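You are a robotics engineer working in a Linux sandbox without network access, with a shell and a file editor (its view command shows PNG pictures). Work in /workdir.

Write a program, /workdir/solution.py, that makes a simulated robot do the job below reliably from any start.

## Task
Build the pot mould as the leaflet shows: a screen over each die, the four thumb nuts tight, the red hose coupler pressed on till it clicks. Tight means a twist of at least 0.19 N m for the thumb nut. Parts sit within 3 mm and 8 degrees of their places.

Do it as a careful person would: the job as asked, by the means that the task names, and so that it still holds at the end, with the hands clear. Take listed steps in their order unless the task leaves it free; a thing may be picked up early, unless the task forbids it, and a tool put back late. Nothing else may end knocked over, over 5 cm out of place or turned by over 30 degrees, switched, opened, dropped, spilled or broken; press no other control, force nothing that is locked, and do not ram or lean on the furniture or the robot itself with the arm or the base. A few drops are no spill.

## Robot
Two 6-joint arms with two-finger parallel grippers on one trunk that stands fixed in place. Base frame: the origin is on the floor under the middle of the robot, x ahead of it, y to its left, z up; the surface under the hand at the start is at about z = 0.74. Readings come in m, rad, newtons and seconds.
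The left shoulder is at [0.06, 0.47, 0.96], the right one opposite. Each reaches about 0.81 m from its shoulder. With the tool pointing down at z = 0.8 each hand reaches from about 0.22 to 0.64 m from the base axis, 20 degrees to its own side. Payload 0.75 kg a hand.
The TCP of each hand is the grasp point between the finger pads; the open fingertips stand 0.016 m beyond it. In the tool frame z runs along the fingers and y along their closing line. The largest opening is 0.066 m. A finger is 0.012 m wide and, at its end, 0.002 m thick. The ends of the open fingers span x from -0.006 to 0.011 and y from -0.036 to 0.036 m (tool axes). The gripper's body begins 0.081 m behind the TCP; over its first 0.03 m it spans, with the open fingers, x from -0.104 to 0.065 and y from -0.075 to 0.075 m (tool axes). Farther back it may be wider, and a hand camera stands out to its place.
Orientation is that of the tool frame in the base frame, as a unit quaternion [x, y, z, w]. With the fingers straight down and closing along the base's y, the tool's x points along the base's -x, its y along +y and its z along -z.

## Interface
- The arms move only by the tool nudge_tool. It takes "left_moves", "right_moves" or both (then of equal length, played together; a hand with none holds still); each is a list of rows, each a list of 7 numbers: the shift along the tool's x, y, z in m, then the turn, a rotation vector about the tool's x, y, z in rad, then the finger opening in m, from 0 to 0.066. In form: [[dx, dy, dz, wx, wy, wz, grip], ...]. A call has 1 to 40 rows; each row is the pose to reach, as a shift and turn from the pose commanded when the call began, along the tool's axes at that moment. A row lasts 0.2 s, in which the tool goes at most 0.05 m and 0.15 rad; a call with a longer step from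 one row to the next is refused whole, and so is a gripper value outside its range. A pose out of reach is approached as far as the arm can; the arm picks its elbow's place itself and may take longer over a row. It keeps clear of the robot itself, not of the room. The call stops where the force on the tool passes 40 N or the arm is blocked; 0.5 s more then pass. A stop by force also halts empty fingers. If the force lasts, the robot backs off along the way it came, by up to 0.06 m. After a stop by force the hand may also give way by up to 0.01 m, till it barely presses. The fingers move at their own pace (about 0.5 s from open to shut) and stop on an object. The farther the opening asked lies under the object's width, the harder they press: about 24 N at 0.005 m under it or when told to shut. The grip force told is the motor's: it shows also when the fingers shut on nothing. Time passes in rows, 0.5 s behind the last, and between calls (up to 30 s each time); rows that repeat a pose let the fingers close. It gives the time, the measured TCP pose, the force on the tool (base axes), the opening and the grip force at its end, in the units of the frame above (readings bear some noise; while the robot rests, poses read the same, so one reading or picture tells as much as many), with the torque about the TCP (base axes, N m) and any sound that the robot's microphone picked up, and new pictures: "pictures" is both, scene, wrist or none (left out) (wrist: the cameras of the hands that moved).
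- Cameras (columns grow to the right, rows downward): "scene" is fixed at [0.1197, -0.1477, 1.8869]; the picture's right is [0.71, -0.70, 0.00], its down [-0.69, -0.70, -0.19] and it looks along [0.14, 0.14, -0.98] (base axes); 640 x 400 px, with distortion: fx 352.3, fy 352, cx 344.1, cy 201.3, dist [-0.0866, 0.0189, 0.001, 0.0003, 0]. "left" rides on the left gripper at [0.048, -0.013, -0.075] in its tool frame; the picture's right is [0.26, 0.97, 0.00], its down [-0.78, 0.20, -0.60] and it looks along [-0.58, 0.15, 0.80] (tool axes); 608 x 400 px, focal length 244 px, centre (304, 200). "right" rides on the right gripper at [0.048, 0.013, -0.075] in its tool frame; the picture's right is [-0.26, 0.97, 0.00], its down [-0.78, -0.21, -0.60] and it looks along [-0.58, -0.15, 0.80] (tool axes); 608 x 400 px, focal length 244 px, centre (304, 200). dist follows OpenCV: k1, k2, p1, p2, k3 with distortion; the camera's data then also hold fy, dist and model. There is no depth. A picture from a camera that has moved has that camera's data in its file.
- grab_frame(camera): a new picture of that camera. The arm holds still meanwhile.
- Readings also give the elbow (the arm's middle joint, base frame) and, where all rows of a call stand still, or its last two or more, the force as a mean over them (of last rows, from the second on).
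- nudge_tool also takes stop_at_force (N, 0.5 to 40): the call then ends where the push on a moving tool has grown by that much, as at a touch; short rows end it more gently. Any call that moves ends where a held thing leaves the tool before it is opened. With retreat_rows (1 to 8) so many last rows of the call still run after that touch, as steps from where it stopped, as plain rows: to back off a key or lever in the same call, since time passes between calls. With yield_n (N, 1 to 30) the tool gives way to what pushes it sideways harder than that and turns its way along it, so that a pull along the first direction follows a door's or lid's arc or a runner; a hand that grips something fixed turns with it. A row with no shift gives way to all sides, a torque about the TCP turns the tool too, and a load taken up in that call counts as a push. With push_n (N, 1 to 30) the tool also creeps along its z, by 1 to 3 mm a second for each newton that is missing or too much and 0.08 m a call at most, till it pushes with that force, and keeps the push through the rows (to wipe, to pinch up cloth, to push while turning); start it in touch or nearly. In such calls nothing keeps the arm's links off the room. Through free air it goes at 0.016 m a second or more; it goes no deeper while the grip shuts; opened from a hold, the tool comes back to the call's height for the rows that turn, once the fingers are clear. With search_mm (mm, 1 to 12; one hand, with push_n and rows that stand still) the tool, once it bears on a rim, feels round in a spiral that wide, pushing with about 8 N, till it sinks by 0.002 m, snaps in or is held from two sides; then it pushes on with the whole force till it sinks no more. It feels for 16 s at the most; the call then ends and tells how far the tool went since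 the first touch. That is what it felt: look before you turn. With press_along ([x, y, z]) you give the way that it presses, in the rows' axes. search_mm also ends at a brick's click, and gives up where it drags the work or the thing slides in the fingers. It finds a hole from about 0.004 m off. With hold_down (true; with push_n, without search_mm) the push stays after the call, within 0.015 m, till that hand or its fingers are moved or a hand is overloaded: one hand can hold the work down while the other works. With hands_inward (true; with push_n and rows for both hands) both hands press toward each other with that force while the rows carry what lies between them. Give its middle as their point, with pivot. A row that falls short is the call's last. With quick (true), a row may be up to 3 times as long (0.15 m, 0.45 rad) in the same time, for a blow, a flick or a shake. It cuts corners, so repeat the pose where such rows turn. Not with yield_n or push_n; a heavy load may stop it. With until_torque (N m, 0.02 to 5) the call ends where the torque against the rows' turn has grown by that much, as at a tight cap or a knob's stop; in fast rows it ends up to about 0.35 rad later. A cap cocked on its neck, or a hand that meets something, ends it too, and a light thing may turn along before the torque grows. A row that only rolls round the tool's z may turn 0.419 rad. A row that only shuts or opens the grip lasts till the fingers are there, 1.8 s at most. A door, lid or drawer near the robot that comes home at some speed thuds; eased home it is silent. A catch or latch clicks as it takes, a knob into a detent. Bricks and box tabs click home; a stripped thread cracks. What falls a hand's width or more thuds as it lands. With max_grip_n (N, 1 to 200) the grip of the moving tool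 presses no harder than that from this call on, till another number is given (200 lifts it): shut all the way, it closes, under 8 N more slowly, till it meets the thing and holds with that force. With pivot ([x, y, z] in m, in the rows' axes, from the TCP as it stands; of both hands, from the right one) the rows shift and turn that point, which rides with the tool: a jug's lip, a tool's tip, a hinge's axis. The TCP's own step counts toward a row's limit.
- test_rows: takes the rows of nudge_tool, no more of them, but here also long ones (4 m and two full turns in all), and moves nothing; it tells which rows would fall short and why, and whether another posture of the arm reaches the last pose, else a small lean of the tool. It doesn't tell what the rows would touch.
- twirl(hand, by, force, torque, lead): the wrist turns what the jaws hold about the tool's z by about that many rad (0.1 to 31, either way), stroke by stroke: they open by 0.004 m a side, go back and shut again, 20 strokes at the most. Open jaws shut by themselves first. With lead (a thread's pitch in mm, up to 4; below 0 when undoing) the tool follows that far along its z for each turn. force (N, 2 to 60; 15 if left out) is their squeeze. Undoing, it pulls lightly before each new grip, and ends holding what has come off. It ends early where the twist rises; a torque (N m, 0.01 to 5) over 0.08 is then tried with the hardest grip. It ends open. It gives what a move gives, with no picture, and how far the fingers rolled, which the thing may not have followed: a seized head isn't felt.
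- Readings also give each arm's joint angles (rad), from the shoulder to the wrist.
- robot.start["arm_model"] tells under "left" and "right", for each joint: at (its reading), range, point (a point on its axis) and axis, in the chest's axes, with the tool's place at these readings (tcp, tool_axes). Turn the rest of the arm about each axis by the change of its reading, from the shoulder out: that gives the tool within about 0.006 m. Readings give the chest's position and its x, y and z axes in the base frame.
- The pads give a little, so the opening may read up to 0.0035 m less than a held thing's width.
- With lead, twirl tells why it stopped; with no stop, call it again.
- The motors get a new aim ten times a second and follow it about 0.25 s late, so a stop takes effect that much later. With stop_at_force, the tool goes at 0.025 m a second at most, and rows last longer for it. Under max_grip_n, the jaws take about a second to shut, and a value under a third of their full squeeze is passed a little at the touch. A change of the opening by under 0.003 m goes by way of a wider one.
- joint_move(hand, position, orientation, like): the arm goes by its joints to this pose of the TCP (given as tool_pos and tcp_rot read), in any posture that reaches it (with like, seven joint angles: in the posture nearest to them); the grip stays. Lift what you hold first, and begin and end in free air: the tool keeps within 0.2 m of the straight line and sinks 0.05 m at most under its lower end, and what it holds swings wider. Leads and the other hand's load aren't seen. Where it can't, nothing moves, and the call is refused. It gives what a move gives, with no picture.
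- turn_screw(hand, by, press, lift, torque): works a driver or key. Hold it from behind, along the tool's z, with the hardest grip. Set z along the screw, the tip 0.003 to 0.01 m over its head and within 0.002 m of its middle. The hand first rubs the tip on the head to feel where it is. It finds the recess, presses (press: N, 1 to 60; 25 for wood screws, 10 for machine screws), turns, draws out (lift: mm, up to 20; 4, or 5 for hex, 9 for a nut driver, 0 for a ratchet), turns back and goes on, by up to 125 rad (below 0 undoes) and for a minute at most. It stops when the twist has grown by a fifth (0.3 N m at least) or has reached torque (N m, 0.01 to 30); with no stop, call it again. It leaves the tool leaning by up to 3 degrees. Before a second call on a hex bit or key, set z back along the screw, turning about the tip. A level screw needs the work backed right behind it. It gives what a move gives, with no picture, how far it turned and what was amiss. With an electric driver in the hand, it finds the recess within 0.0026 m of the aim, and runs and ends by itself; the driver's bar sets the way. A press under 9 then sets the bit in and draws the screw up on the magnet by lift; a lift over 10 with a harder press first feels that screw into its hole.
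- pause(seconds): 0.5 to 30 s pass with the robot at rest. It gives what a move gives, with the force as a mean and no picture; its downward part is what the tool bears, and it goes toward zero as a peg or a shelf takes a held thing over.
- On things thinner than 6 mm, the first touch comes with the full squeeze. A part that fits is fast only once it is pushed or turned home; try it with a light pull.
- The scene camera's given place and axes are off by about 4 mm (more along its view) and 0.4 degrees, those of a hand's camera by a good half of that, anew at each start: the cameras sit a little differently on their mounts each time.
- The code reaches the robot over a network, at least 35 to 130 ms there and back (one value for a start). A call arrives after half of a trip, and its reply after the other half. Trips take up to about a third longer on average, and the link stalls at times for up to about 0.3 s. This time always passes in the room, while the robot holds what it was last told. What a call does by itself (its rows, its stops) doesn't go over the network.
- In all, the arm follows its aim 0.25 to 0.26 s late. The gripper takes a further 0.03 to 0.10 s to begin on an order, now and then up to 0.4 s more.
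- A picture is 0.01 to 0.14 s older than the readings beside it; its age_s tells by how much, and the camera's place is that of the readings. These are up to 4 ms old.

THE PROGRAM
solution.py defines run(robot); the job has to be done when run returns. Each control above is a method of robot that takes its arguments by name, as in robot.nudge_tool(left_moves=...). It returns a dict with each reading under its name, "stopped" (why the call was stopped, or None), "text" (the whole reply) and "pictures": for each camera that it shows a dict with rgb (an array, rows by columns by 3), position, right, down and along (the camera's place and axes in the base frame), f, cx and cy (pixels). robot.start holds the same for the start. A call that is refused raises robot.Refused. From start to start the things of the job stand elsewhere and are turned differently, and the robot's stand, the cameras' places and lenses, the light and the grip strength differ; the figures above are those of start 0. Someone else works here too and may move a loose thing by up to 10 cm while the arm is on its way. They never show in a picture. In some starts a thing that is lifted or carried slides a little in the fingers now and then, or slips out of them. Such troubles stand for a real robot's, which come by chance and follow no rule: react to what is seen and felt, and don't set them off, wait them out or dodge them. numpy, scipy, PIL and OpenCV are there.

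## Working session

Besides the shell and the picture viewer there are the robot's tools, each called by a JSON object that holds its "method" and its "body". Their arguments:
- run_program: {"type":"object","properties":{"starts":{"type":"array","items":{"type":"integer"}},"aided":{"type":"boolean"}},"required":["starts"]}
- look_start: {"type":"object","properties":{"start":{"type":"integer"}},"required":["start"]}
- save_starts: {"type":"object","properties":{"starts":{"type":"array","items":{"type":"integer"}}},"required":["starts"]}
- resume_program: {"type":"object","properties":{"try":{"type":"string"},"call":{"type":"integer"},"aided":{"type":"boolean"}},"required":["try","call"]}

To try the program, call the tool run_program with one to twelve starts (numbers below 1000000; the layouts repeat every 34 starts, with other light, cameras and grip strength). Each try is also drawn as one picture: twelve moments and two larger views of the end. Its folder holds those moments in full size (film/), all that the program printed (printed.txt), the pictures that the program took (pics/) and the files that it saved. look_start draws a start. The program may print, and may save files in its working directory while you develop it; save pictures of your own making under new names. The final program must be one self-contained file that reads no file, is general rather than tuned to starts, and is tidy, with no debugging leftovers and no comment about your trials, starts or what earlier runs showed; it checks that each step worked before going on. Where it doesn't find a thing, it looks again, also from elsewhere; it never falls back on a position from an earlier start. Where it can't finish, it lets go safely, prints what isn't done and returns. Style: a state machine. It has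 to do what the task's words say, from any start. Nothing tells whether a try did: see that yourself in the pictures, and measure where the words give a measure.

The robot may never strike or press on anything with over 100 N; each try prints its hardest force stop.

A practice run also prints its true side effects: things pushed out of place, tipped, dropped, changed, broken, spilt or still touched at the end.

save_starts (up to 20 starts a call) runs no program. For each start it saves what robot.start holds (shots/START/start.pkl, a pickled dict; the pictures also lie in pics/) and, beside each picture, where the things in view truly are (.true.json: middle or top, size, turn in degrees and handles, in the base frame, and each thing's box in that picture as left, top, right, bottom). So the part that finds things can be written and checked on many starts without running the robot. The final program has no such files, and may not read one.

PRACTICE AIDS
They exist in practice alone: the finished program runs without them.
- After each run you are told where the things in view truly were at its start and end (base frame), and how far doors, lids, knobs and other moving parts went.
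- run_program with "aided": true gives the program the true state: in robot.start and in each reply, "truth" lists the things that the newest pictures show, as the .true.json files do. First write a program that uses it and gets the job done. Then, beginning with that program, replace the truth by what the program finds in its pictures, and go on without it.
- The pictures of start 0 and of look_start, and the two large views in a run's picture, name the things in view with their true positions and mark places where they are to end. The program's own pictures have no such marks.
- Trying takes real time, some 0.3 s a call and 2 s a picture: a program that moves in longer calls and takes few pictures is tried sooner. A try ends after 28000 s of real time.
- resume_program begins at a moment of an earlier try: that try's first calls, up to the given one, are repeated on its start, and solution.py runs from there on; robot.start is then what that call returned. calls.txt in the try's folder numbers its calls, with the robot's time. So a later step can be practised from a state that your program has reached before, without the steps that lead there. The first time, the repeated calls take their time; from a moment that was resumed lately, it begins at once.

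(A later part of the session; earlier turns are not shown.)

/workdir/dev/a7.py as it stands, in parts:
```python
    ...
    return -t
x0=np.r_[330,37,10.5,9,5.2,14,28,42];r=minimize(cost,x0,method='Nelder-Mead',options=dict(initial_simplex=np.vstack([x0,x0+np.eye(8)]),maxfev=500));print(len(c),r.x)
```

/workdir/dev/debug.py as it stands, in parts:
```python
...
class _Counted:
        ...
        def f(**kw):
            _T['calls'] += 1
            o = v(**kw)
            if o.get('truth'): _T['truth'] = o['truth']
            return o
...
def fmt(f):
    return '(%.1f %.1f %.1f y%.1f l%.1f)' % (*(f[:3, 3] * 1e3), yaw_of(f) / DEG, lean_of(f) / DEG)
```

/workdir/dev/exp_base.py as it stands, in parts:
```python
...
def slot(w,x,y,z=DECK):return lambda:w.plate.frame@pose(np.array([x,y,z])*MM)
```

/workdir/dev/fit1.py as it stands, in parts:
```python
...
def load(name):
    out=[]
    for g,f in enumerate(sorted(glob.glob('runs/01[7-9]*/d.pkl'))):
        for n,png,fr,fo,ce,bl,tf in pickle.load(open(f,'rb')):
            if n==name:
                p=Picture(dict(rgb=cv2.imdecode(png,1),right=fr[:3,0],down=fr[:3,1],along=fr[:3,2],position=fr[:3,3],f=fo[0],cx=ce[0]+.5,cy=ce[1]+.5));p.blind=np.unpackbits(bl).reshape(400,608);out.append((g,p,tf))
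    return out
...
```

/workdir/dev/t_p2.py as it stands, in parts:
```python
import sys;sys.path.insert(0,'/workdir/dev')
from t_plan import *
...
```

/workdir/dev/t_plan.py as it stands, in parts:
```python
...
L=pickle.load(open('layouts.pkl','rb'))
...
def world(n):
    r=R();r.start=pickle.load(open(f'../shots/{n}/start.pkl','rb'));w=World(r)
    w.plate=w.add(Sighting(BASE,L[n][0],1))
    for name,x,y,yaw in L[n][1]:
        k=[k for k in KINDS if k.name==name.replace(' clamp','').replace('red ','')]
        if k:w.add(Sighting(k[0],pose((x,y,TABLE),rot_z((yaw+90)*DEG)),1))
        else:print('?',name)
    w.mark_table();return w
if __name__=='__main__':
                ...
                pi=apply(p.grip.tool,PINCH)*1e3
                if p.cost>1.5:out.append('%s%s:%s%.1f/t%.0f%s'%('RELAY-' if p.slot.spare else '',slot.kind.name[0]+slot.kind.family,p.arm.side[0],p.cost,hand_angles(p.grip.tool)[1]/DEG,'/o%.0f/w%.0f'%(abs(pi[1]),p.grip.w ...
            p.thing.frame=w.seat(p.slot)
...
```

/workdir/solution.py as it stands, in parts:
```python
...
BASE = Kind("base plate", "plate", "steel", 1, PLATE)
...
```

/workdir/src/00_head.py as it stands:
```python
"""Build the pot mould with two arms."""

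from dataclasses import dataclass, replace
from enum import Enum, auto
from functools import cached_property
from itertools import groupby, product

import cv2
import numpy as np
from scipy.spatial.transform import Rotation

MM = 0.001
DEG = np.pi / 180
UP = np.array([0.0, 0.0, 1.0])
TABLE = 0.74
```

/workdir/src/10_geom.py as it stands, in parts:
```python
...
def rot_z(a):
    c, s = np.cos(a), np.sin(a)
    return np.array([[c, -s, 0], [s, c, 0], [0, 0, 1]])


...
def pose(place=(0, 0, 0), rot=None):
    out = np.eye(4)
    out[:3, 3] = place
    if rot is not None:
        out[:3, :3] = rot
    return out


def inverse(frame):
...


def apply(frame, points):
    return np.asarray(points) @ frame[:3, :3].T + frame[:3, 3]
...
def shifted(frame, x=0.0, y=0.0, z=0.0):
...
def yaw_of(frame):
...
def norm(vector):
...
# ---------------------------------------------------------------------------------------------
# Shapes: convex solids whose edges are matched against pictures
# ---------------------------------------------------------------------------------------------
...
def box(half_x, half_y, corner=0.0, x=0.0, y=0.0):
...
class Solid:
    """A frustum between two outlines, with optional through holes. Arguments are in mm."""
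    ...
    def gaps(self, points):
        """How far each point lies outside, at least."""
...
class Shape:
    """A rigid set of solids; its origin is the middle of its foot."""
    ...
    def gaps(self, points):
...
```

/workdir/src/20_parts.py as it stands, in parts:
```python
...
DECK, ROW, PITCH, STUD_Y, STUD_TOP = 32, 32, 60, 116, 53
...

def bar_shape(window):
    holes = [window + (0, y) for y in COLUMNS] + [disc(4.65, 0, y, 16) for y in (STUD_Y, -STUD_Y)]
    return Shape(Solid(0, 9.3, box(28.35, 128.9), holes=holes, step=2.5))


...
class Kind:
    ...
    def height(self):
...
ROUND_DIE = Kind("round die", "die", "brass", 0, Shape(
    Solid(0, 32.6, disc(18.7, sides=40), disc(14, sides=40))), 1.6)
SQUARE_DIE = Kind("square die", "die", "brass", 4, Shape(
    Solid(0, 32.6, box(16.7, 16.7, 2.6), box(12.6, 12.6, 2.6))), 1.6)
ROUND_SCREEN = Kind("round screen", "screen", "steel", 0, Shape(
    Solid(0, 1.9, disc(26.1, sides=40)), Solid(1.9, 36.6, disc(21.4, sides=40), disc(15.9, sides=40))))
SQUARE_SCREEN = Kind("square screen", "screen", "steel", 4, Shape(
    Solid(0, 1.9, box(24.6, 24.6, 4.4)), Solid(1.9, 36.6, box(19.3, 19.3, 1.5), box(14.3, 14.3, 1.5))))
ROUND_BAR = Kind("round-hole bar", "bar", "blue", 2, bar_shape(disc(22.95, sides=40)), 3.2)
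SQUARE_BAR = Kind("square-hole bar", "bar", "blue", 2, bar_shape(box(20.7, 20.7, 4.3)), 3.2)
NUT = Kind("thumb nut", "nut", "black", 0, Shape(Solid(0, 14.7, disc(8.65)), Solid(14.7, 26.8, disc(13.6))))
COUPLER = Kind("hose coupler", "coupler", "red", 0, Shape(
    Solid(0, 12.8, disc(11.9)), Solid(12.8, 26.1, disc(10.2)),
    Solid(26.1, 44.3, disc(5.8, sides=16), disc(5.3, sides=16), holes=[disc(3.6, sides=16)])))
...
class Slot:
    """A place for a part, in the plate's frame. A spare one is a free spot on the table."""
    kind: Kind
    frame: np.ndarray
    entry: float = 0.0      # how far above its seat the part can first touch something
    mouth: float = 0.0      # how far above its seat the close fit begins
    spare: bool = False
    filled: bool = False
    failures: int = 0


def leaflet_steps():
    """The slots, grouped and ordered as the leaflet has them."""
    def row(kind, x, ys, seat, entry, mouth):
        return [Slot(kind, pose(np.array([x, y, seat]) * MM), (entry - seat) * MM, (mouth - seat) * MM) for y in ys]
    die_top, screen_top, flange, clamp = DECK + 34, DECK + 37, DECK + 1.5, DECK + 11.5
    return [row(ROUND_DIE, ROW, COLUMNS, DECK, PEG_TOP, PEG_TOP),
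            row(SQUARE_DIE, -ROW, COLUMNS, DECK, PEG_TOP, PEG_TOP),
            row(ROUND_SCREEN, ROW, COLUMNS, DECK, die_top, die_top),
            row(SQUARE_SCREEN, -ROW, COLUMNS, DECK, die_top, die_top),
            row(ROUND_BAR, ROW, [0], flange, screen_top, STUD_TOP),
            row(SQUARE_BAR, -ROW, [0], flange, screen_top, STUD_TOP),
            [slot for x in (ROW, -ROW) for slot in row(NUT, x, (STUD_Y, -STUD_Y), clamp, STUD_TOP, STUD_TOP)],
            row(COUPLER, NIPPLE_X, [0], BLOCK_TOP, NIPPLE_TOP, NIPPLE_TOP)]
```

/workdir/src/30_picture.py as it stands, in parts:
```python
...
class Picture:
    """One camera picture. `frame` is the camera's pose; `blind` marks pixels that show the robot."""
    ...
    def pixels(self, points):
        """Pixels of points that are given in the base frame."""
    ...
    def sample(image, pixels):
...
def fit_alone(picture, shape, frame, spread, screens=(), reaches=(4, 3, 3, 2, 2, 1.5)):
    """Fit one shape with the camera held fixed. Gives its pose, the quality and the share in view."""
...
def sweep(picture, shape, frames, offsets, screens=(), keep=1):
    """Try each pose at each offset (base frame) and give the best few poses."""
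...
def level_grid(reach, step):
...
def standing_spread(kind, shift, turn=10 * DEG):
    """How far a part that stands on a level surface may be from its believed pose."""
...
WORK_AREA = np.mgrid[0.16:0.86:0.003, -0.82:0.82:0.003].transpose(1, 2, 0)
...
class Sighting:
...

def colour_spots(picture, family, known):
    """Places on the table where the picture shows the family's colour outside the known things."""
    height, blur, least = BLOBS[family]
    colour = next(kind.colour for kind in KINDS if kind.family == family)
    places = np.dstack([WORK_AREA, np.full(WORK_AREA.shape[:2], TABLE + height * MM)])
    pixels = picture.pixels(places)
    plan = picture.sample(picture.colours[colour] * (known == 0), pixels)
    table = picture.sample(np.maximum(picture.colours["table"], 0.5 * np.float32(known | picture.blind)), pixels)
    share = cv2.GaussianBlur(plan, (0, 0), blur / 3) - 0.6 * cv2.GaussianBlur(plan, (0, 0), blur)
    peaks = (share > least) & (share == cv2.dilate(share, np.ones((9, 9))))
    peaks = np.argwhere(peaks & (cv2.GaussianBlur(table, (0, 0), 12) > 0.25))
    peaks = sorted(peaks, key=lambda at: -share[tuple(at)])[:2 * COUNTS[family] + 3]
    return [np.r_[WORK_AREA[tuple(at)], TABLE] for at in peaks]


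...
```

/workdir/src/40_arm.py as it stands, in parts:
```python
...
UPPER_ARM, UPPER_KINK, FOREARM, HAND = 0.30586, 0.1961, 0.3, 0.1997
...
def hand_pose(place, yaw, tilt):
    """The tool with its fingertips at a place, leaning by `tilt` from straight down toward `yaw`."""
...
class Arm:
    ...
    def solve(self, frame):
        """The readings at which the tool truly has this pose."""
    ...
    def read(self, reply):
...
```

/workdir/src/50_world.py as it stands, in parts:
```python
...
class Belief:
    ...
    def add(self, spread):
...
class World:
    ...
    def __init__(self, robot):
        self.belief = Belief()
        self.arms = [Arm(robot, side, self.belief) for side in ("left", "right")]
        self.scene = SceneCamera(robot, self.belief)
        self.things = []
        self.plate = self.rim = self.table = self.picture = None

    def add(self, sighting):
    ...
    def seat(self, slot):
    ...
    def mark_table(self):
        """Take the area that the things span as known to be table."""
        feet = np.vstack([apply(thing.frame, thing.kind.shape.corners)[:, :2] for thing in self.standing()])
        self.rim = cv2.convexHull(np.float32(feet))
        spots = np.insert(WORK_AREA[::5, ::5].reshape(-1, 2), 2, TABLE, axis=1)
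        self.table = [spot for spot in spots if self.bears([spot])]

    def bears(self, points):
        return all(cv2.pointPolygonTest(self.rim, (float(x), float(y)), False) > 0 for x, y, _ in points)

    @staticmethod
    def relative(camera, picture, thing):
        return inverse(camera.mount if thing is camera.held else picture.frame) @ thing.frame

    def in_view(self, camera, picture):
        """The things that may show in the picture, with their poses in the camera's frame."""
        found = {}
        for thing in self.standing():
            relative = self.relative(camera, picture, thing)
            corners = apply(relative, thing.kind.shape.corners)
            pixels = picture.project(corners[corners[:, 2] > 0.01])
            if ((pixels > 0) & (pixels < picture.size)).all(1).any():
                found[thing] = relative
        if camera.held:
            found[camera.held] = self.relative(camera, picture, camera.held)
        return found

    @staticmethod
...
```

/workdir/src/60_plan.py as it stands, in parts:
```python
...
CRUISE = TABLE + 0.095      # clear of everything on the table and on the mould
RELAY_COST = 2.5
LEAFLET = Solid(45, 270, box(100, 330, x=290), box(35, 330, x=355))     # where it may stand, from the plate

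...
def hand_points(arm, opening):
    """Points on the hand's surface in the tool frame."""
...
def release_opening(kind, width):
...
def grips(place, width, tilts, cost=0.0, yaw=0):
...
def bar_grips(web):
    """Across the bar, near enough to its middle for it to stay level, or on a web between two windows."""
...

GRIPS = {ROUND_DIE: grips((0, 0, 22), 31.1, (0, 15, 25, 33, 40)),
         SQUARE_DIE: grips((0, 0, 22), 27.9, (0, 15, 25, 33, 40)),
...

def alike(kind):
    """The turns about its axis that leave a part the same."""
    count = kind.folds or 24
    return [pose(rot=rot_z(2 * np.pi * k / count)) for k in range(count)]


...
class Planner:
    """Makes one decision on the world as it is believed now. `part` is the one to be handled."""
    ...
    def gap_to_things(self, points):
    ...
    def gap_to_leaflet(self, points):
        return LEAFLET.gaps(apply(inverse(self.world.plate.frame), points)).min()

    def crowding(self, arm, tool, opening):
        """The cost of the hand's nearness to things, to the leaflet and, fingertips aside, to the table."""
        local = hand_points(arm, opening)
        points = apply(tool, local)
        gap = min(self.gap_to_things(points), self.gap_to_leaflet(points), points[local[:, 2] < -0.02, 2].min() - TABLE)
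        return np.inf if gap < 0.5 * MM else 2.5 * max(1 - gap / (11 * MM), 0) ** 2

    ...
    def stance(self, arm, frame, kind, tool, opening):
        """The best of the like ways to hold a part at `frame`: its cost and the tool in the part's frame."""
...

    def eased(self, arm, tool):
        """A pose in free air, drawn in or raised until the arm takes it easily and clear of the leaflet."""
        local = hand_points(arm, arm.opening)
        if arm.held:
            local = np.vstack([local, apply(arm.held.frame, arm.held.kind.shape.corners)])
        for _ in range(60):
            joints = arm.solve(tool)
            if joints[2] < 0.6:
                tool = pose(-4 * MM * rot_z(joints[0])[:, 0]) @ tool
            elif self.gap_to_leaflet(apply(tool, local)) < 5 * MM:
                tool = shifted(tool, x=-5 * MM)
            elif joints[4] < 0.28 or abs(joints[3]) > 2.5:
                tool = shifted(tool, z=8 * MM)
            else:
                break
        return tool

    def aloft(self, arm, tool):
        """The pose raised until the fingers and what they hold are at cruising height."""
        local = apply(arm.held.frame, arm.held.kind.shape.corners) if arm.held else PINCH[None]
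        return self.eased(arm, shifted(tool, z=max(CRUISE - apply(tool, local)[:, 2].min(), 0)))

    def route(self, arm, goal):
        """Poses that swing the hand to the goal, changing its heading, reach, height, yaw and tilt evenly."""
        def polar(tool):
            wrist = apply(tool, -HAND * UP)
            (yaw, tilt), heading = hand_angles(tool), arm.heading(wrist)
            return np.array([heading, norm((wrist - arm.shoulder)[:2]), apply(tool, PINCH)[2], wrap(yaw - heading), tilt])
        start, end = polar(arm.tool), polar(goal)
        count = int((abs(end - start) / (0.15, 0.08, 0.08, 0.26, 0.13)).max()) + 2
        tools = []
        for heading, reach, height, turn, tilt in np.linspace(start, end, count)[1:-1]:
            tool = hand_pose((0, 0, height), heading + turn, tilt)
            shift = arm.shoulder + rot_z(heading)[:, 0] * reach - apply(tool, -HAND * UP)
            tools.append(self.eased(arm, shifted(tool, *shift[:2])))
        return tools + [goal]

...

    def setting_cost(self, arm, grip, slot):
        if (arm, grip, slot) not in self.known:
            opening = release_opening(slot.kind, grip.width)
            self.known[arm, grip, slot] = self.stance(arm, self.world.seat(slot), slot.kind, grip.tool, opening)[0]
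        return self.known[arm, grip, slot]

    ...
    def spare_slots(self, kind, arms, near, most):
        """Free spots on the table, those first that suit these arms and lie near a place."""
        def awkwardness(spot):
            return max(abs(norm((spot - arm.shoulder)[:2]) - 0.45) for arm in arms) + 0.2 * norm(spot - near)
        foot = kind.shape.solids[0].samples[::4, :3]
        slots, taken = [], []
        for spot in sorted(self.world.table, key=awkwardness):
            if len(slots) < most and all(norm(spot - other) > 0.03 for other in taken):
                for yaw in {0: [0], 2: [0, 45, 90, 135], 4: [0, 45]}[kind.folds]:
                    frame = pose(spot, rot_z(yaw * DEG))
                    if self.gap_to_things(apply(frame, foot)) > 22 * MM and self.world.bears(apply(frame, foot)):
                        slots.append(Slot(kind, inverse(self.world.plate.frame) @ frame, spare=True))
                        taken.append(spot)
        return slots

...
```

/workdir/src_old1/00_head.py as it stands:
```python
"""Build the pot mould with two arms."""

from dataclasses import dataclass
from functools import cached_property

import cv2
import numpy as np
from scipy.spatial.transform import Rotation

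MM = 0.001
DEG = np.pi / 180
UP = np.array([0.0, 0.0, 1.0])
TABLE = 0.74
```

View /workdir/tmp/m.png

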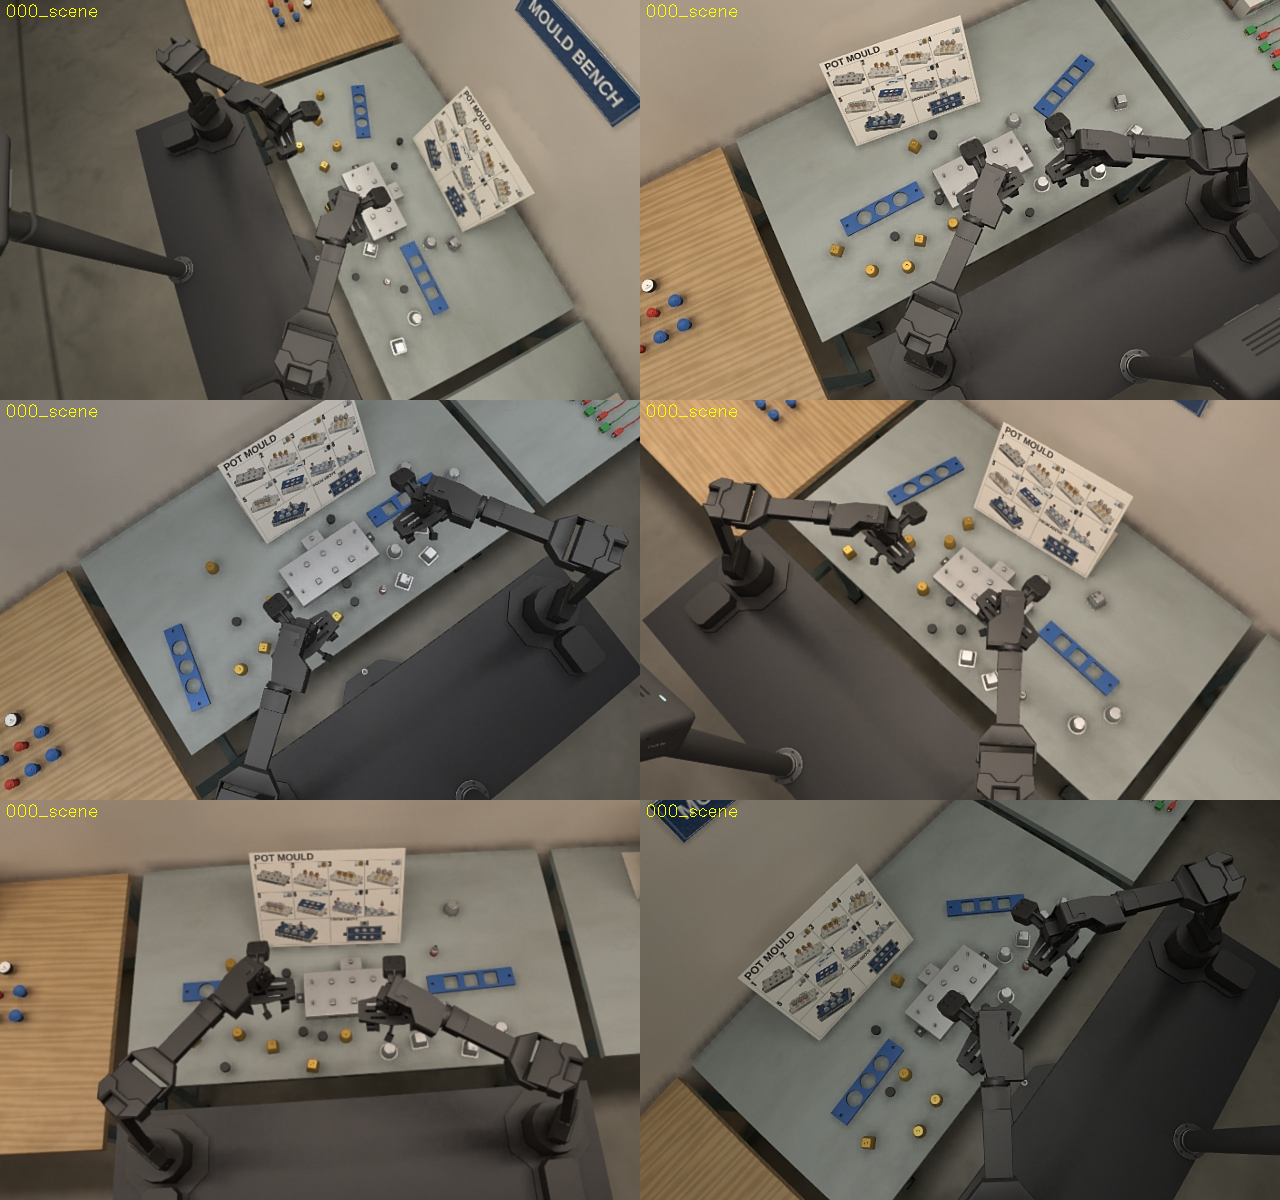

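```bash
cd /workdir && cat > dev/t_leaf.py <<'E'
import sys;sys.path.insert(0,'/workdir/dev')
from t_plan import *
def mk(x):return Shape(Solid(x[3],x[0],box(1,x[1]),box(1,x[1],x=x[2]),step=6.37))
x=np.array([245.,211,171,2]);P={};F={}
for n in range(34):P[n]=Picture(pickle.load(open(f'../shots/{n}/start.pkl','rb'))['pictures']['scene'])
def find(p,plate,S):
    starts=[plate@pose((.23,y,0),rot_z(yaw*DEG)) for y in (-.07,.07) for yaw in range(-15,16,3)]
    fits=[fit_alone(p,S,f,standing_spread(BASE,10*MM)) for f in sweep(p,S,starts,level_grid(.07,4*MM),keep=4)]
    return max(fits,key=lambda f:f[1])
from scipy.optimize import minimize
for it in range(2):
    S=mk(x)
    for n in P:F[n]=find(P[n],L[n][0],S)
    print(x,[('%d'%n,fmt(inverse(L[n][0])@F[n][0]).replace(' 0.0','').replace(' l0.0',''),'%.2f'%F[n][1]) for n in F])
    if it==0:
        good=sorted(F,key=lambda n:-F[n][1])[:20]
        def c(x):
            S=mk(x);return -np.mean([fit_alone(P[n],S,F[n][0],standing_spread(BASE,10*MM))[1] for n in good])
        x=minimize(c,x,method='Nelder-Mead',options=dict(initial_simplex=np.vstack([x,x+np.eye(4)*6]),maxfev=120)).x
E
OMP_NUM_THREADS=1 python3 dev/t_leaf.py | tr -d "',"
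```

```text
[245. 211. 171.   2.] [(0 (227.7 -28.4 y-2.9) 0.59) (1 (234.9 47.4 y-4.1) 0.63) (2 (243.1 11.5 -0.0 y-8.2) 0.61) (3 (235.1 -79.5 y5.1) 0.63) (4 (207.2 -1.1 y-1.0) 0.63) (5 (175.8 105.0 y-1.9) 0.58) (6 (197.9 -65.4 y-0.8) 0.60) (7 (232.5 -26.2 y5.6) 0.63) (8 (179.5 -98.5 y-6.5) 0.56) (9 (249.4 -35.3 y0.4) 0.52) (10 (184.5 64.6 y-3.3) 0.71) (11 (193.4 -68.4 y1.0) 0.57) (12 (197.9 18.8 -0.0 y-1.9) 0.53) (13 (196.8 125.2 y-7.6) 0.60) (14 (219.5 128.0 y-1.1) 0.62) (15 (234.7 48.8 y6.9) 0.56) (16 (217.1 35.1 y15.7) 0.51) (17 (205.6 -58.3 y-6.0) 0.60) (18 (199.8 69.2 y1.5) 0.56) (19 (169.9 -118.9 y-0.6) 0.59) (20 (209.2 144.8 y-0.6) 0.60) (21 (193.9 62.1 y-9.9) 0.71) (22 (230.1 102.3 -0.0 y-7.2) 0.71) (23 (160.0 -89.0 y-0.7) 0.64) (24 (206.3 45.3 -0.0 y-8.6) 0.70) (25 (237.4 45.6 y4.7) 0.55) (26 (179.4 9.6 y3.6) 0.59) (27 (203.6 29.7 y8.1) 0.67) (28 (199.5 -38.3 y-6.3) 0.57) (29 (184.6 17.1 -0.0 y-4.6) 0.57) (30 (214.1 17.1 y7.4) 0.61) (31 (182.1 35.4 y5.0) 0.69) (32 (158.7 56.8 y-1.7) 0.67) (33 (175.5 -86.6 y2.5) 0.56)]
[267.69 208.67 158.43   3.81] [(0 (221.8 -30.0 y-2.9) 0.80) (1 (231.1 45.8 y-4.0) 0.77) (2 (235.2 16.4 y-8.9) 0.50) (3 (233.6 -77.0 y5.1) 0.71) (4 (203.9 -1.7 y-1.0) 0.76) (5 (174.5 101.8 y-1.9) 0.56) (6 (195.6 -62.2 y-0.8) 0.72) (7 (230.4 -23.0 -0.0 y5.8) 0.72) (8 (177.7 -94.7 y-6.4) 0.67) (9 (244.6 -37.1 y-0.7) 0.64) (10 (181.9 65.5 -0.0 y-3.3) 0.82) (11 (175.6 -82.8 y1.9) 0.70) (12 (188.0 32.7 y-2.3) 0.65) (13 (193.8 124.6 y-7.4) 0.70) (14 (214.1 130.2 -0.0 y-1.0) 0.82) (15 (233.1 48.9 y6.3) 0.68) (16 (214.8 30.8 y15.6) 0.72) (17 (202.4 -57.9 y-6.3) 0.74) (18 (197.0 67.8 y0.8) 0.67) (19 (168.5 -121.1 y-0.7) 0.60) (20 (203.8 145.8 y-0.6) 0.81) (21 (188.7 63.8 -0.0 y-9.8) 0.61) (22 (227.0 103.3 -0.0 y-7.1) 0.74) (23 (157.7 -86.6 y-0.4) 0.76) (24 (203.9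 46.6 -0.0 y-8.5) 0.62) (25 (229.1 47.1 y2.7) 0.60) (26 (177.2 8.2 y3.7) 0.62) (27 (201.1 30.9 y8.1) 0.78) (28 (195.0 -41.1 y-6.0) 0.69) (29 (176.7 18.8 y-4.6) 0.74) (30 (211.5 12.9 -0.0 y7.3) 0.80) (31 (179.5 34.5 -0.0 y5.0) 0.77) (32 (154.4 56.4 -0.0 y-1.6) 0.77) (33 (170.0 -86.4 y2.7) 0.71)]
```

```bash
cd /workdir && cat > dev/t_p3.py <<'E'
import sys;sys.path.insert(0,'/workdir/dev')
from t_plan import *
for n in (4,16):
    w=world(n);w.things=[w.plate];S=leaflet_steps()
    for st in S[:4]:
        for s in st:w.add(Sighting(s.kind,w.seat(s),1))
    s=S[4][0];P=Planner(w);a=min(w.arms,key=lambda a:norm(a.shoulder-w.plate.place));print(n,w.plate.place,yaw_of(w.plate.frame)/DEG,a.shoulder)
    for back in (0,15,28,38,50):
        o=[]
        for tilt in (25,33,40,44,48):
            T=w.seat(s)@hand_pose(np.array([0,back*a.sign,5])*MM,-a.sign*90*DEG,tilt*DEG);q=a.solve(T);pts=apply(T,hand_points(a,.06));nf=2*len(FINGER_POINTS)
            o.append('t%d r%.0f q%.2f/%.2f f%.0f b%.0f'%(tilt,norm(apply(T,-HAND*UP)-a.shoulder)*1e3,q[1],q[2],P.gap_to_things(pts[:nf])*1e3,P.gap_to_things(pts[nf:])*1e3))
        print(back,' | '.join(o))
print([(n,L[n][0][:2,3].round(3).tolist()) for n in (10,16,18,20,23)])
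E
OMP_NUM_THREADS=1 python3 dev/t_p3.py
```

```text
4 [ 0.5  -0.06  0.74] 0.2331337899540687 [ 0.06 -0.47  0.96]
0 t25 r572 q1.02/0.87 f4 b17 | t33 r557 q0.98/1.00 f4 b14 | t40 r547 q0.96/1.09 f-0 b10 | t44 r541 q0.96/1.13 f-4 b5 | t48 r537 q0.96/1.16 f-7 b4
15 t25 r563 q0.98/0.95 f4 b24 | t33 r549 q0.94/1.07 f0 b19 | t40 r539 q0.93/1.14 f-0 b7 | t44 r534 q0.94/1.18 f-4 b0 | t48 r530 q0.94/1.21 f-7 b-3
28 t25 r557 q0.95/1.01 f1 b29 | t33 r543 q0.92/1.11 f0 b19 | t40 r533 q0.91/1.19 f-0 b8 | t44 r529 q0.92/1.22 f-1 b6 | t48 r525 q0.92/1.24 f-1 b4
38 t25 r551 q0.93/1.05 f1 b32 | t33 r538 q0.90/1.15 f0 b19 | t40 r529 q0.90/1.22 f-0 b13 | t44 r524 q0.90/1.25 f-1 b12 | t48 r521 q0.91/1.27 f-1 b7
50 t25 r545 q0.90/1.10 f4 b32 | t33 r533 q0.88/1.19 f3 b24 | t40 r524 q0.88/1.25 f1 b19 | t44 r519 q0.89/1.28 f1 b17 | t48 r516 q0.90/1.30 f2 b14
16 [0.55 0.02 0.74] -0.05186839210259382 [0.06 0.47 0.96]
0 t25 r636 q1.35/-0.01 f4 b17 | t33 r621 q1.37/0.09 f4 b14 | t40 r610 q1.40/0.17 f-0 b10 | t44 r604 q1.35/0.33 f-4 b5 | t48 r600 q1.29/0.48 f-7 b4
15 t25 r627 q1.35/0.05 f4 b24 | t33 r613 q1.37/0.15 f0 b19 | t40 r602 q1.29/0.41 f-0 b7 | t44 r597 q1.25/0.54 f-4 b0 | t48 r593 q1.23/0.62 f-7 b-3
28 t25 r620 q1.35/0.10 f1 b29 | t33 r606 q1.37/0.19 f0 b19 | t40 r596 q1.22/0.56 f-0 b8 | t44 r591 q1.20/0.64 f-1 b6 | t48 r587 q1.18/0.70 f-1 b4
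38 t25 r615 q1.35/0.14 f1 b32 | t33 r601 q1.25/0.44 f0 b19 | t40 r591 q1.18/0.64 f-0 b13 | t44 r586 q1.16/0.71 f-1 b12 | t48 r582 q1.16/0.76 f-1 b7
50 t25 r609 q1.35/0.18 f4 b32 | t33 r595 q1.19/0.57 f3 b24 | t40 r586 q1.14/0.72 f1 b19 | t44 r581 q1.13/0.77 f1 b17 | t48 r577 q1.13/0.82 f2 b14
[(10, [0.54, 0.032]), (16, [0.549, 0.019]), (18, [0.554, 0.025]), (20, [0.553, 0.035]), (23, [0.541, -0.071])]
```

```bash
cd /workdir && cat > dev/ed.py <<'E'
def sub(f,a,b,n=1):
    f='/workdir/'+f;s=open(f).read();assert a in s,(f,a);open(f,'w').write(s.replace(a,b) if n==0 else s.replace(a,b,n))
def cut(f,a,b,new):
    """replace from the start of a up to the start of b"""
    f='/workdir/'+f;s=open(f).read();i=s.index(a);j=s.index(b,i) if b else len(s);open(f,'w').write(s[:i]+new+s[j:])
E
PYTHONPATH=dev python3 - <<'E'
from ed import *
f='src/20_parts.py'
sub(f,'''

def bar_shape''','''
LEAFLET = Shape(Solid(4, 268, box(1, 209), box(1, 209, x=158), step=6))
LEAFLET_ROOM = Solid(0, 275, box(110, 214, x=105), box(28, 214, x=187))      # with its stand and a margin


def bar_shape''')
sub(f,"    spare: bool = False\n","    drop: float = 0.0       # how far above its seat it is let go, where the fingers have no room below\n    spare: bool = False\n")
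cut(f,"    def row(kind","    die_top",'''    def row(kind, x, ys, seat, entry, mouth, drop=0):
        heights = np.array([entry - seat, mouth - seat, drop]) * MM
        return [Slot(kind, pose(np.array([x, y, seat]) * MM), *heights) for y in ys]
''')
sub(f,"screen_top, STUD_TOP)","screen_top, STUD_TOP, 8)",0)
f='src/30_picture.py'
sub(f,'''def colour_spots(''','''def find_leaflet(picture, plate):
    """The pose of the leaflet's foot, which is somewhere behind the plate."""
    starts = [plate @ pose((0.21, y, 0), rot_z(yaw * DEG)) for y in (-0.16, 0, 0.16) for yaw in range(-21, 22, 3)]
    fits = [fit_alone(picture, LEAFLET, frame, standing_spread(BASE, 10 * MM))
            for frame in sweep(picture, LEAFLET, starts, level_grid(0.08, 4 * MM), keep=4)]
    frame, quality, _ = max(fits, key=lambda fit: fit[1], default=(None, 0, 0))
    return frame if quality > 0.3 else None


def colour_spots(''')
sub('src/50_world.py',"self.plate = self.rim","self.plate = self.leaflet = self.rim")
f='src/60_plan.py'
cut(f,"LEAFLET = ","\n# Joint","")
sub(f,"        return LEAFLET.gaps(apply(inverse(self.world.plate.frame), points)).min()","        leaflet = self.world.leaflet\n        return np.inf if leaflet is None else LEAFLET_ROOM.gaps(apply(inverse(leaflet), points)).min()")
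cut(f,"GRIPS = {","def alike",'''def cone_grips(height, width, square):
    """Above the centre of mass; far away, leaning near the top; a square part also askew."""
    high, steep = (0, 0, height + 5), (38, 43, 47, 51, 54)
    found = grips((0, 0, height), width, (0, 15, 25, 33, 40)) + grips(high, width - 1.5, steep, 0.7)
    for yaw in (-28, -14, 14, 28, 45) if square else ():
        found += grips(high, width - 1.5 + abs(yaw) / 4.5, steep, 2 + abs(yaw) / 10, yaw)
    return found


GRIPS = {ROUND_DIE: cone_grips(22, 31.1, False),
         SQUARE_DIE: cone_grips(22, 27.9, True),
         ROUND_SCREEN: cone_grips(25, 35.5, False),
         SQUARE_SCREEN: cone_grips(25, 32, True),
         ROUND_BAR: bar_grips(14.1),
         SQUARE_BAR: bar_grips(18.6),
         NUT: grips((0, 0, 19.5), 27.2, (22, 30, 38)) + grips((0, 0, 22.5), 27.2, (43, 47, 51), 0.5),
         COUPLER: grips((0, 0, 20), 20.4, (15, 25, 33, 40)) + grips((0, 0, 37), 11.2, (33, 40, 44, 48, 52), 1)}


''')
cut(f,"    def eased(","        for _ in range(60)",'''    @staticmethod
    def moving_points(arm):
        """Points of the hand and of what it holds, in the tool frame."""
        held = [apply(arm.held.frame, arm.held.kind.shape.corners)] if arm.held else []
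        return np.vstack([hand_points(arm, arm.opening)] + held)

    def eased(self, arm, tool):
        """A pose in free air, drawn in or raised until the arm takes it easily and clear of the leaflet."""
        local = self.moving_points(arm)
''')
cut(f,'        """The pose raised until the fingers',"    def route",'''        """The pose raised until the hand and what it holds are at cruising height."""
        lowest = apply(tool, self.moving_points(arm))[:, 2].min()
        return self.eased(arm, shifted(tool, z=max(CRUISE - lowest, 0)))

''')
sub(f,'''            opening = release_opening(slot.kind, grip.width)
            self.known[arm, grip, slot] = self.stance(arm, self.world.seat(slot), slot.kind, grip.tool, opening)[0]
''','''            self.known[arm, grip, slot] = self.setting(arm, grip.tool, grip.width, slot)[0]
''')
sub(f,'''    def setting_cost(''','''    def setting(self, arm, tool, width, slot):
        """The best stance for letting go of a part in its slot."""
        frame = shifted(self.world.seat(slot), z=slot.drop)
        return self.stance(arm, frame, slot.kind, tool, release_opening(slot.kind, width))

    def setting_cost(''')
sub(f,"return np.inf if gap < 0.5 * MM else 2.5 * max(1 - gap / (11 * MM), 0) ** 2","return np.inf if gap < 0 else 3 * max(1 - gap / (12 * MM), 0) ** 3")
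sub('dev/t_plan.py',"    w.mark_table();return w","    w.leaflet=find_leaflet(Picture(r.start['pictures']['scene']),w.plate.frame);w.mark_table();return w")
sub('dev/t_plan.py',"if p.cost>1.5:","if p.cost-2.5*p.slot.spare>2.5 or slot.kind.family=='bar':")
E
export OMP_NUM_THREADS=1; (timeout 550 python3 dev/t_plan.py $(seq 0 16) > tmp/p1.txt 2>&1 & timeout 550 python3 dev/t_plan.py $(seq 17 33) > tmp/p2.txt 2>&1; wait); cat tmp/p1.txt tmp/p2.txt | sed 's/\/w57//g;s/RELAY/R/g;s/ ?//g'
```

```text
0 [0.43 0.03] 5s rscreen:r3.1/t33 sscreen:r3.2/t25 rbar:l0.3/t15/o0 sbar:r1.2/t15/o0
1 [ 0.49 -0.03] 9s sdie:l4.7/t43 R-rbar:l5.5/t15/o0 rbar:l3.0/t44/o0 sbar:r1.3/t15/o0
2 [0.5  0.08] 9s rscreen:l3.2/t43 rbar:l0.7/t25/o0 R-sbar:r3.9/t15/o0 sbar:l1.2/t15/o0
3 [0.48 0.02] 6s rscreen:r2.9/t40 rbar:l2.0/t15/o28 sbar:r1.4/t15/o15
4 [ 0.5  -0.06] 9s rbar:l10.5/t48/o28 sbar:r1.2/t15/o0
5 [0.49 0.03] 11s rbar:l2.4/t15/o28 sbar:r2.4/t25/o0
6 [ 0.49 -0.07] 11s R-rbar:l3.3/t15/o0 rbar:r0.7/t15/o15 sbar:r1.4/t-0/o0 R-tnut:l8.4/t43
7 [ 0.44 -0.02] 6s rbar:l0.6/t25/o0 sbar:r1.3/t15/o0
8 [ 0.49 -0.08] 9s R-rbar:l3.5/t25/o0 rbar:r0.6/t15/o0 sbar:r1.4/t-0/o0
9 [ 0.5  -0.02] 11s R-rbar:l3.5/t15/o0 rbar:r0.9/t33/o0 sbar:r1.4/t15/o0
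10 [0.54 0.03] 10s R-rscreen:r11.0/t51 rbar:l5.0/t33/o28 sbar:r5.0/t44/o38
11 [ 0.5  -0.02] 7s rbar:l2.3/t40/o0 sbar:r1.2/t15/o0
12 [ 0.51 -0.02] 11s R-rbar:l4.1/t15/o0 rbar:r1.6/t40/o0 sbar:r1.4/t15/o0
13 [0.5  0.08] 11s R-rscreen:r5.8/t43 sscreen:r2.6/t40 R-rbar:l3.4/t-0/o0 rbar:l0.5/t15/o0 R-sbar:r5.1/t30/o30/w19 sbar:l1.2/t15/o0 thumb nut:NONE
14 [ 0.48 -0.03] 11s rbar:l4.4/t40/o0 sbar:r1.4/t15/o0
15 [ 0.45 -0.06] 7s rbar:l1.9/t40/o0 sbar:r1.4/t-0/o0
16 [0.55 0.02] 18s R-rbar:l10.7/t15/o0 rbar:l8.1/t48/o28 sbar:r4.4/t44/o15 R-hcoupler:r7.8/t40/o0/w20 hcoupler:l3.6/t48/o0/w11
17 [0.5  0.09] 14s sscreen:r2.5/t40 rbar:l1.1/t15/o0 R-sbar:r5.7/t15/o0 sbar:r3.1/t40/o15 R-hcoupler:r6.4/t44/o0/w11
18 [0.55 0.03] 18s rbar:l8.8/t44/o28 sbar:r3.7/t40/o15 tnut:l5.2/t43 hcoupler:l3.9/t48/o0/w11
19 [0.49 0.09] 15s rbar:l0.3/t15/o0 sbar:r1.9/t33/o15 R-tnut:r5.7/t30
20 [0.55 0.03] 25s R-sdie:l17.1/t47 R-rbar:l9.0/t15/o0 rbar:l6.4/t44/o28 sbar:r3.5/t40/o15 R-hcoupler:r5.3/t15/o0/w20 hcoupler:l2.7/t44/o0/w11
21 [ 0.49 -0.02] 10s R-rbar:l3.3/t15/o0 rbar:r0.7/t25/o15 sbar:r2.9/t25/o15
22 [0.49 0.07] 7s rbar:l0.7/t15/o0 sbar:r3.1/t25/o15
23 [ 0.54 -0.07] 17s R-rdie:l6.0/t43 round-hole bar:NONE sbar:r1.2/t15/o0 tnut:r3.6/t30
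24 [ 0.49 -0.16] 16s R-rbar:l3.6/t15/o0 rbar:r0.9/t33/o0 sbar:r1.4/t-0/o0
25 [ 0.45 -0.02] 9s R-rbar:l3.4/t-0/o0 rbar:r0.7/t33/o0 sbar:r1.2/t15/o0 tnut:l2.9/t43
26 [ 0.49 -0.12] 14s R-rbar:l5.8/t15/o0 rbar:r3.1/t40/o0 sbar:r1.2/t15/o0
27 [0.49 0.18] 19s rbar:l0.3/t15/o0 R-sbar:r5.7/t15/o30/w19 sbar:l2.1/t33/o15
28 [0.5  0.08] 13s rbar:l0.8/t15/o0 R-sbar:r3.7/t15/o0 sbar:l1.2/t15/o0
29 [0.5  0.19] 15s rbar:l0.3/t15/o0 R-sbar:r3.9/t25/o0 sbar:l1.2/t15/o0
30 [ 0.49 -0.02] 10s R-rbar:l5.9/t15/o30/w14 rbar:l2.2/t40/o0 sbar:r1.4/t15/o0
31 [0.49 0.07] 8s rbar:l0.5/t15/o0 sbar:r1.8/t33/o15
32 [ 0.48 -0.03] 14s R-rbar:l4.2/t15/o0 rbar:r1.6/t15/o15 sbar:r1.8/t15/o0
33 [ 0.49 -0.02] 15s R-rbar:l7.0/t-0/o0 rbar:l4.3/t40/o0 sbar:r1.2/t15/o0
```

```bash
cd /workdir && cat > dev/t_p4.py <<'E'
import sys;sys.path.insert(0,'/workdir/dev')
from t_plan import *
ims=[]
for n in map(int,sys.argv[1:]):
    w=world(n);p=Picture(pickle.load(open(f'../shots/{n}/start.pkl','rb'))['pictures']['scene'])
    im=p.sample(p.rgb[:,:,::-1].copy(),p.pixels(np.insert(WORK_AREA,2,TABLE,2)))
    px=lambda q:((np.asarray(q)[:,1::-1]-WORK_AREA[0,0,::-1])/.003).astype(np.int32)
    cv2.polylines(im,[px(w.rim[:,0])],1,(0,255,0))
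    for t in w.things:
        if t.kind.family not in('die','screen'):cv2.polylines(im,[cv2.convexHull(px(apply(t.frame,t.kind.shape.corners)))],1,(0,0,255))
    ims.append(im[::-1,::-1])
cv2.imwrite('m.png',np.vstack([np.hstack(ims[i:i+2]) for i in range(0,len(ims),2)]))
E
OMP_NUM_THREADS=1 python3 dev/t_p4.py 4 23 13 14 10 33 && echo ok
```

```text
ok
```

View /workdir/tmp/m.png

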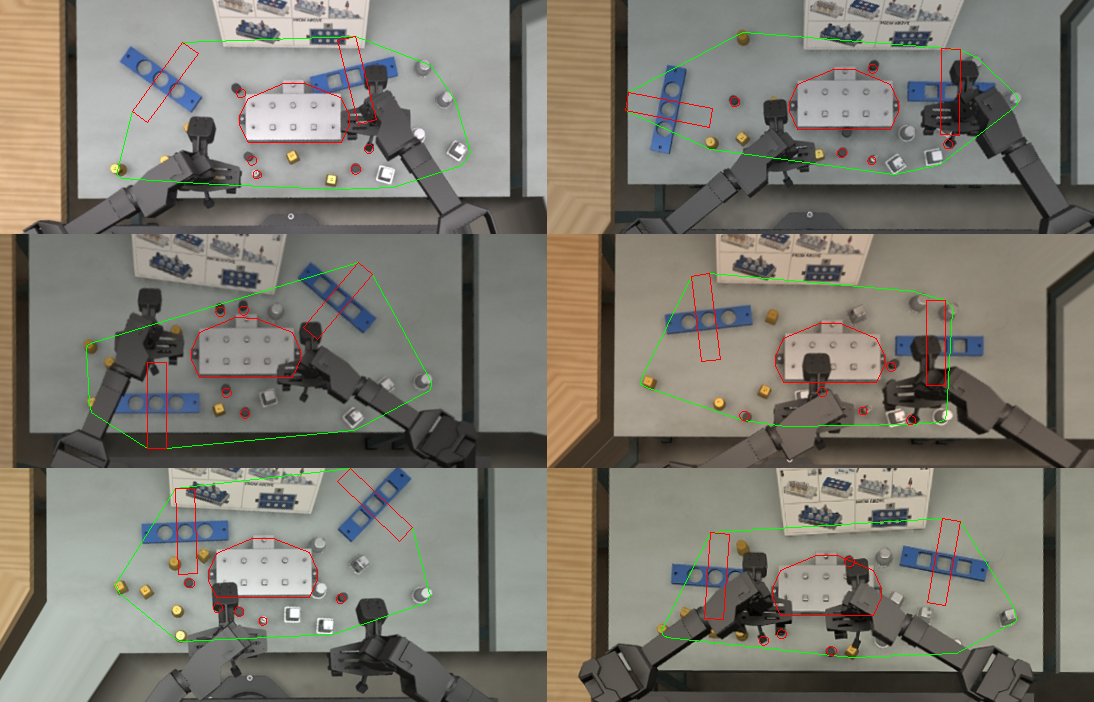

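```bash
cd /workdir && PYTHONPATH=dev python3 - <<'E'
from ed import *
sub('dev/t_plan.py',"(yaw+90)*DEG","yaw*DEG")
f='src/60_plan.py'
sub(f,'''                    if self.gap_to_things(apply(frame, foot)) > 22 * MM and self.world.bears(apply(frame, foot)):
''','''                    points = apply(frame, foot)
                    room = min(self.gap_to_things(points), self.gap_to_leaflet(points))
                    if room > 14 * MM and self.world.bears(apply(frame, 0.5 * foot[::6])):
''')
sub(f,"2: [0, 45, 90, 135]","2: range(0, 180, 20)")
sub(f,"if len(slots) < most and all(","if len(taken) < most and all(")
sub(f,"                        taken.append(spot)\n","                        taken.add(tuple(spot))\n")
sub(f,"slots, taken = [], []","slots, taken = [], set()")
E
export OMP_NUM_THREADS=1; (timeout 550 python3 dev/t_plan.py $(seq 0 16) > tmp/p1.txt 2>&1 & timeout 550 python3 dev/t_plan.py $(seq 17 33) > tmp/p2.txt 2>&1; wait); cat tmp/p1.txt tmp/p2.txt | sed 's/\/w57//g;s/RELAY/R/g;s/ ?//g;s/ [rs]bar:[lr][01]\.[^ ]*//g'
```

```text
0 [0.43 0.03] 6s rscreen:r3.1/t33 sscreen:r3.2/t25
1 [ 0.49 -0.03] 15s sdie:l4.7/t43 R-rbar:l6.6/t15/o30/w14 rbar:l3.0/t44/o0
2 [0.5  0.08] 9s rscreen:l3.2/t43 sbar:r3.1/t33/o15
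3 [0.48 0.02] 7s
4 [ 0.5  -0.06] 16s R-rbar:l4.3/t25/o15 R-sbar:r4.8/t15/o30/w19
5 [0.49 0.03] 11s
6 [ 0.49 -0.07] 12s R-rbar:l3.4/t25/o15 R-tnut:l8.3/t43
7 [ 0.44 -0.02] 7s
8 [ 0.49 -0.08] 9s R-rbar:l3.0/t25/o0
9 [ 0.5  -0.02] 11s R-rbar:l3.5/t15/o0
10 [0.54 0.03] 19s R-rbar:l8.7/t30/o30/w14 rbar:l4.9/t44/o0 R-sbar:r8.6/t45/o30/w19
11 [ 0.5  -0.02] 8s rbar:l2.3/t40/o0
12 [ 0.51 -0.02] 13s R-rbar:l3.7/t15/o0
13 [0.5  0.08] 10s R-rscreen:r6.1/t43 sscreen:r2.6/t40 sbar:r2.4/t33/o15 thumb nut:NONE
14 [ 0.48 -0.03] 9s
15 [ 0.45 -0.06] 7s rbar:l2.6/t40/o0
16 [0.55 0.02] 25s rbar:l7.5/t48/o28 R-sbar:r6.7/t38/o30/w19 R-hcoupler:r7.8/t40/o0/w20 hcoupler:l3.7/t48/o0/w11
17 [0.5  0.09] 13s sscreen:r2.5/t40 sbar:r2.7/t40/o15 R-hcoupler:r6.4/t44/o0/w11
18 [0.55 0.03] 22s rbar:l7.4/t48/o28 sbar:r2.3/t40/o15 tnut:l5.2/t43 hcoupler:l3.9/t48/o0/w11
19 [0.49 0.09] 15s R-tnut:r5.7/t30
20 [0.55 0.03] 29s R-sdie:l17.0/t47 rbar:l6.3/t44/o28 sbar:r3.6/t40/o15 R-hcoupler:r5.3/t15/o0/w20 hcoupler:l2.7/t44/o0/w11
21 [ 0.49 -0.02] 8s
22 [0.49 0.07] 12s R-sbar:r5.4/t15/o30/w19
23 [ 0.54 -0.07] 20s R-rdie:l6.0/t43 R-rbar:l3.8/t-0/o0 tnut:r3.6/t30
24 [ 0.49 -0.16] 18s R-rbar:l2.9/t15/o0
25 [ 0.45 -0.02] 11s R-sbar:r4.8/t15/o30/w19 tnut:l2.9/t43
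26 [ 0.49 -0.12] 20s R-rbar:l4.9/t15/o0 rbar:r2.3/t40/o0 R-sbar:r4.8/t15/o30/w19
27 [0.49 0.18] 22s R-sbar:r3.8/t15/o0
28 [0.5  0.08] 13s sbar:r2.5/t40/o15
29 [0.5  0.19] 17s R-sbar:r4.9/t15/o30/w19
30 [ 0.49 -0.02] 12s rbar:l3.9/t25/o28
31 [0.49 0.07] 8s
32 [ 0.48 -0.03] 11s rbar:l2.5/t40/o0
33 [ 0.49 -0.02] 8s
```

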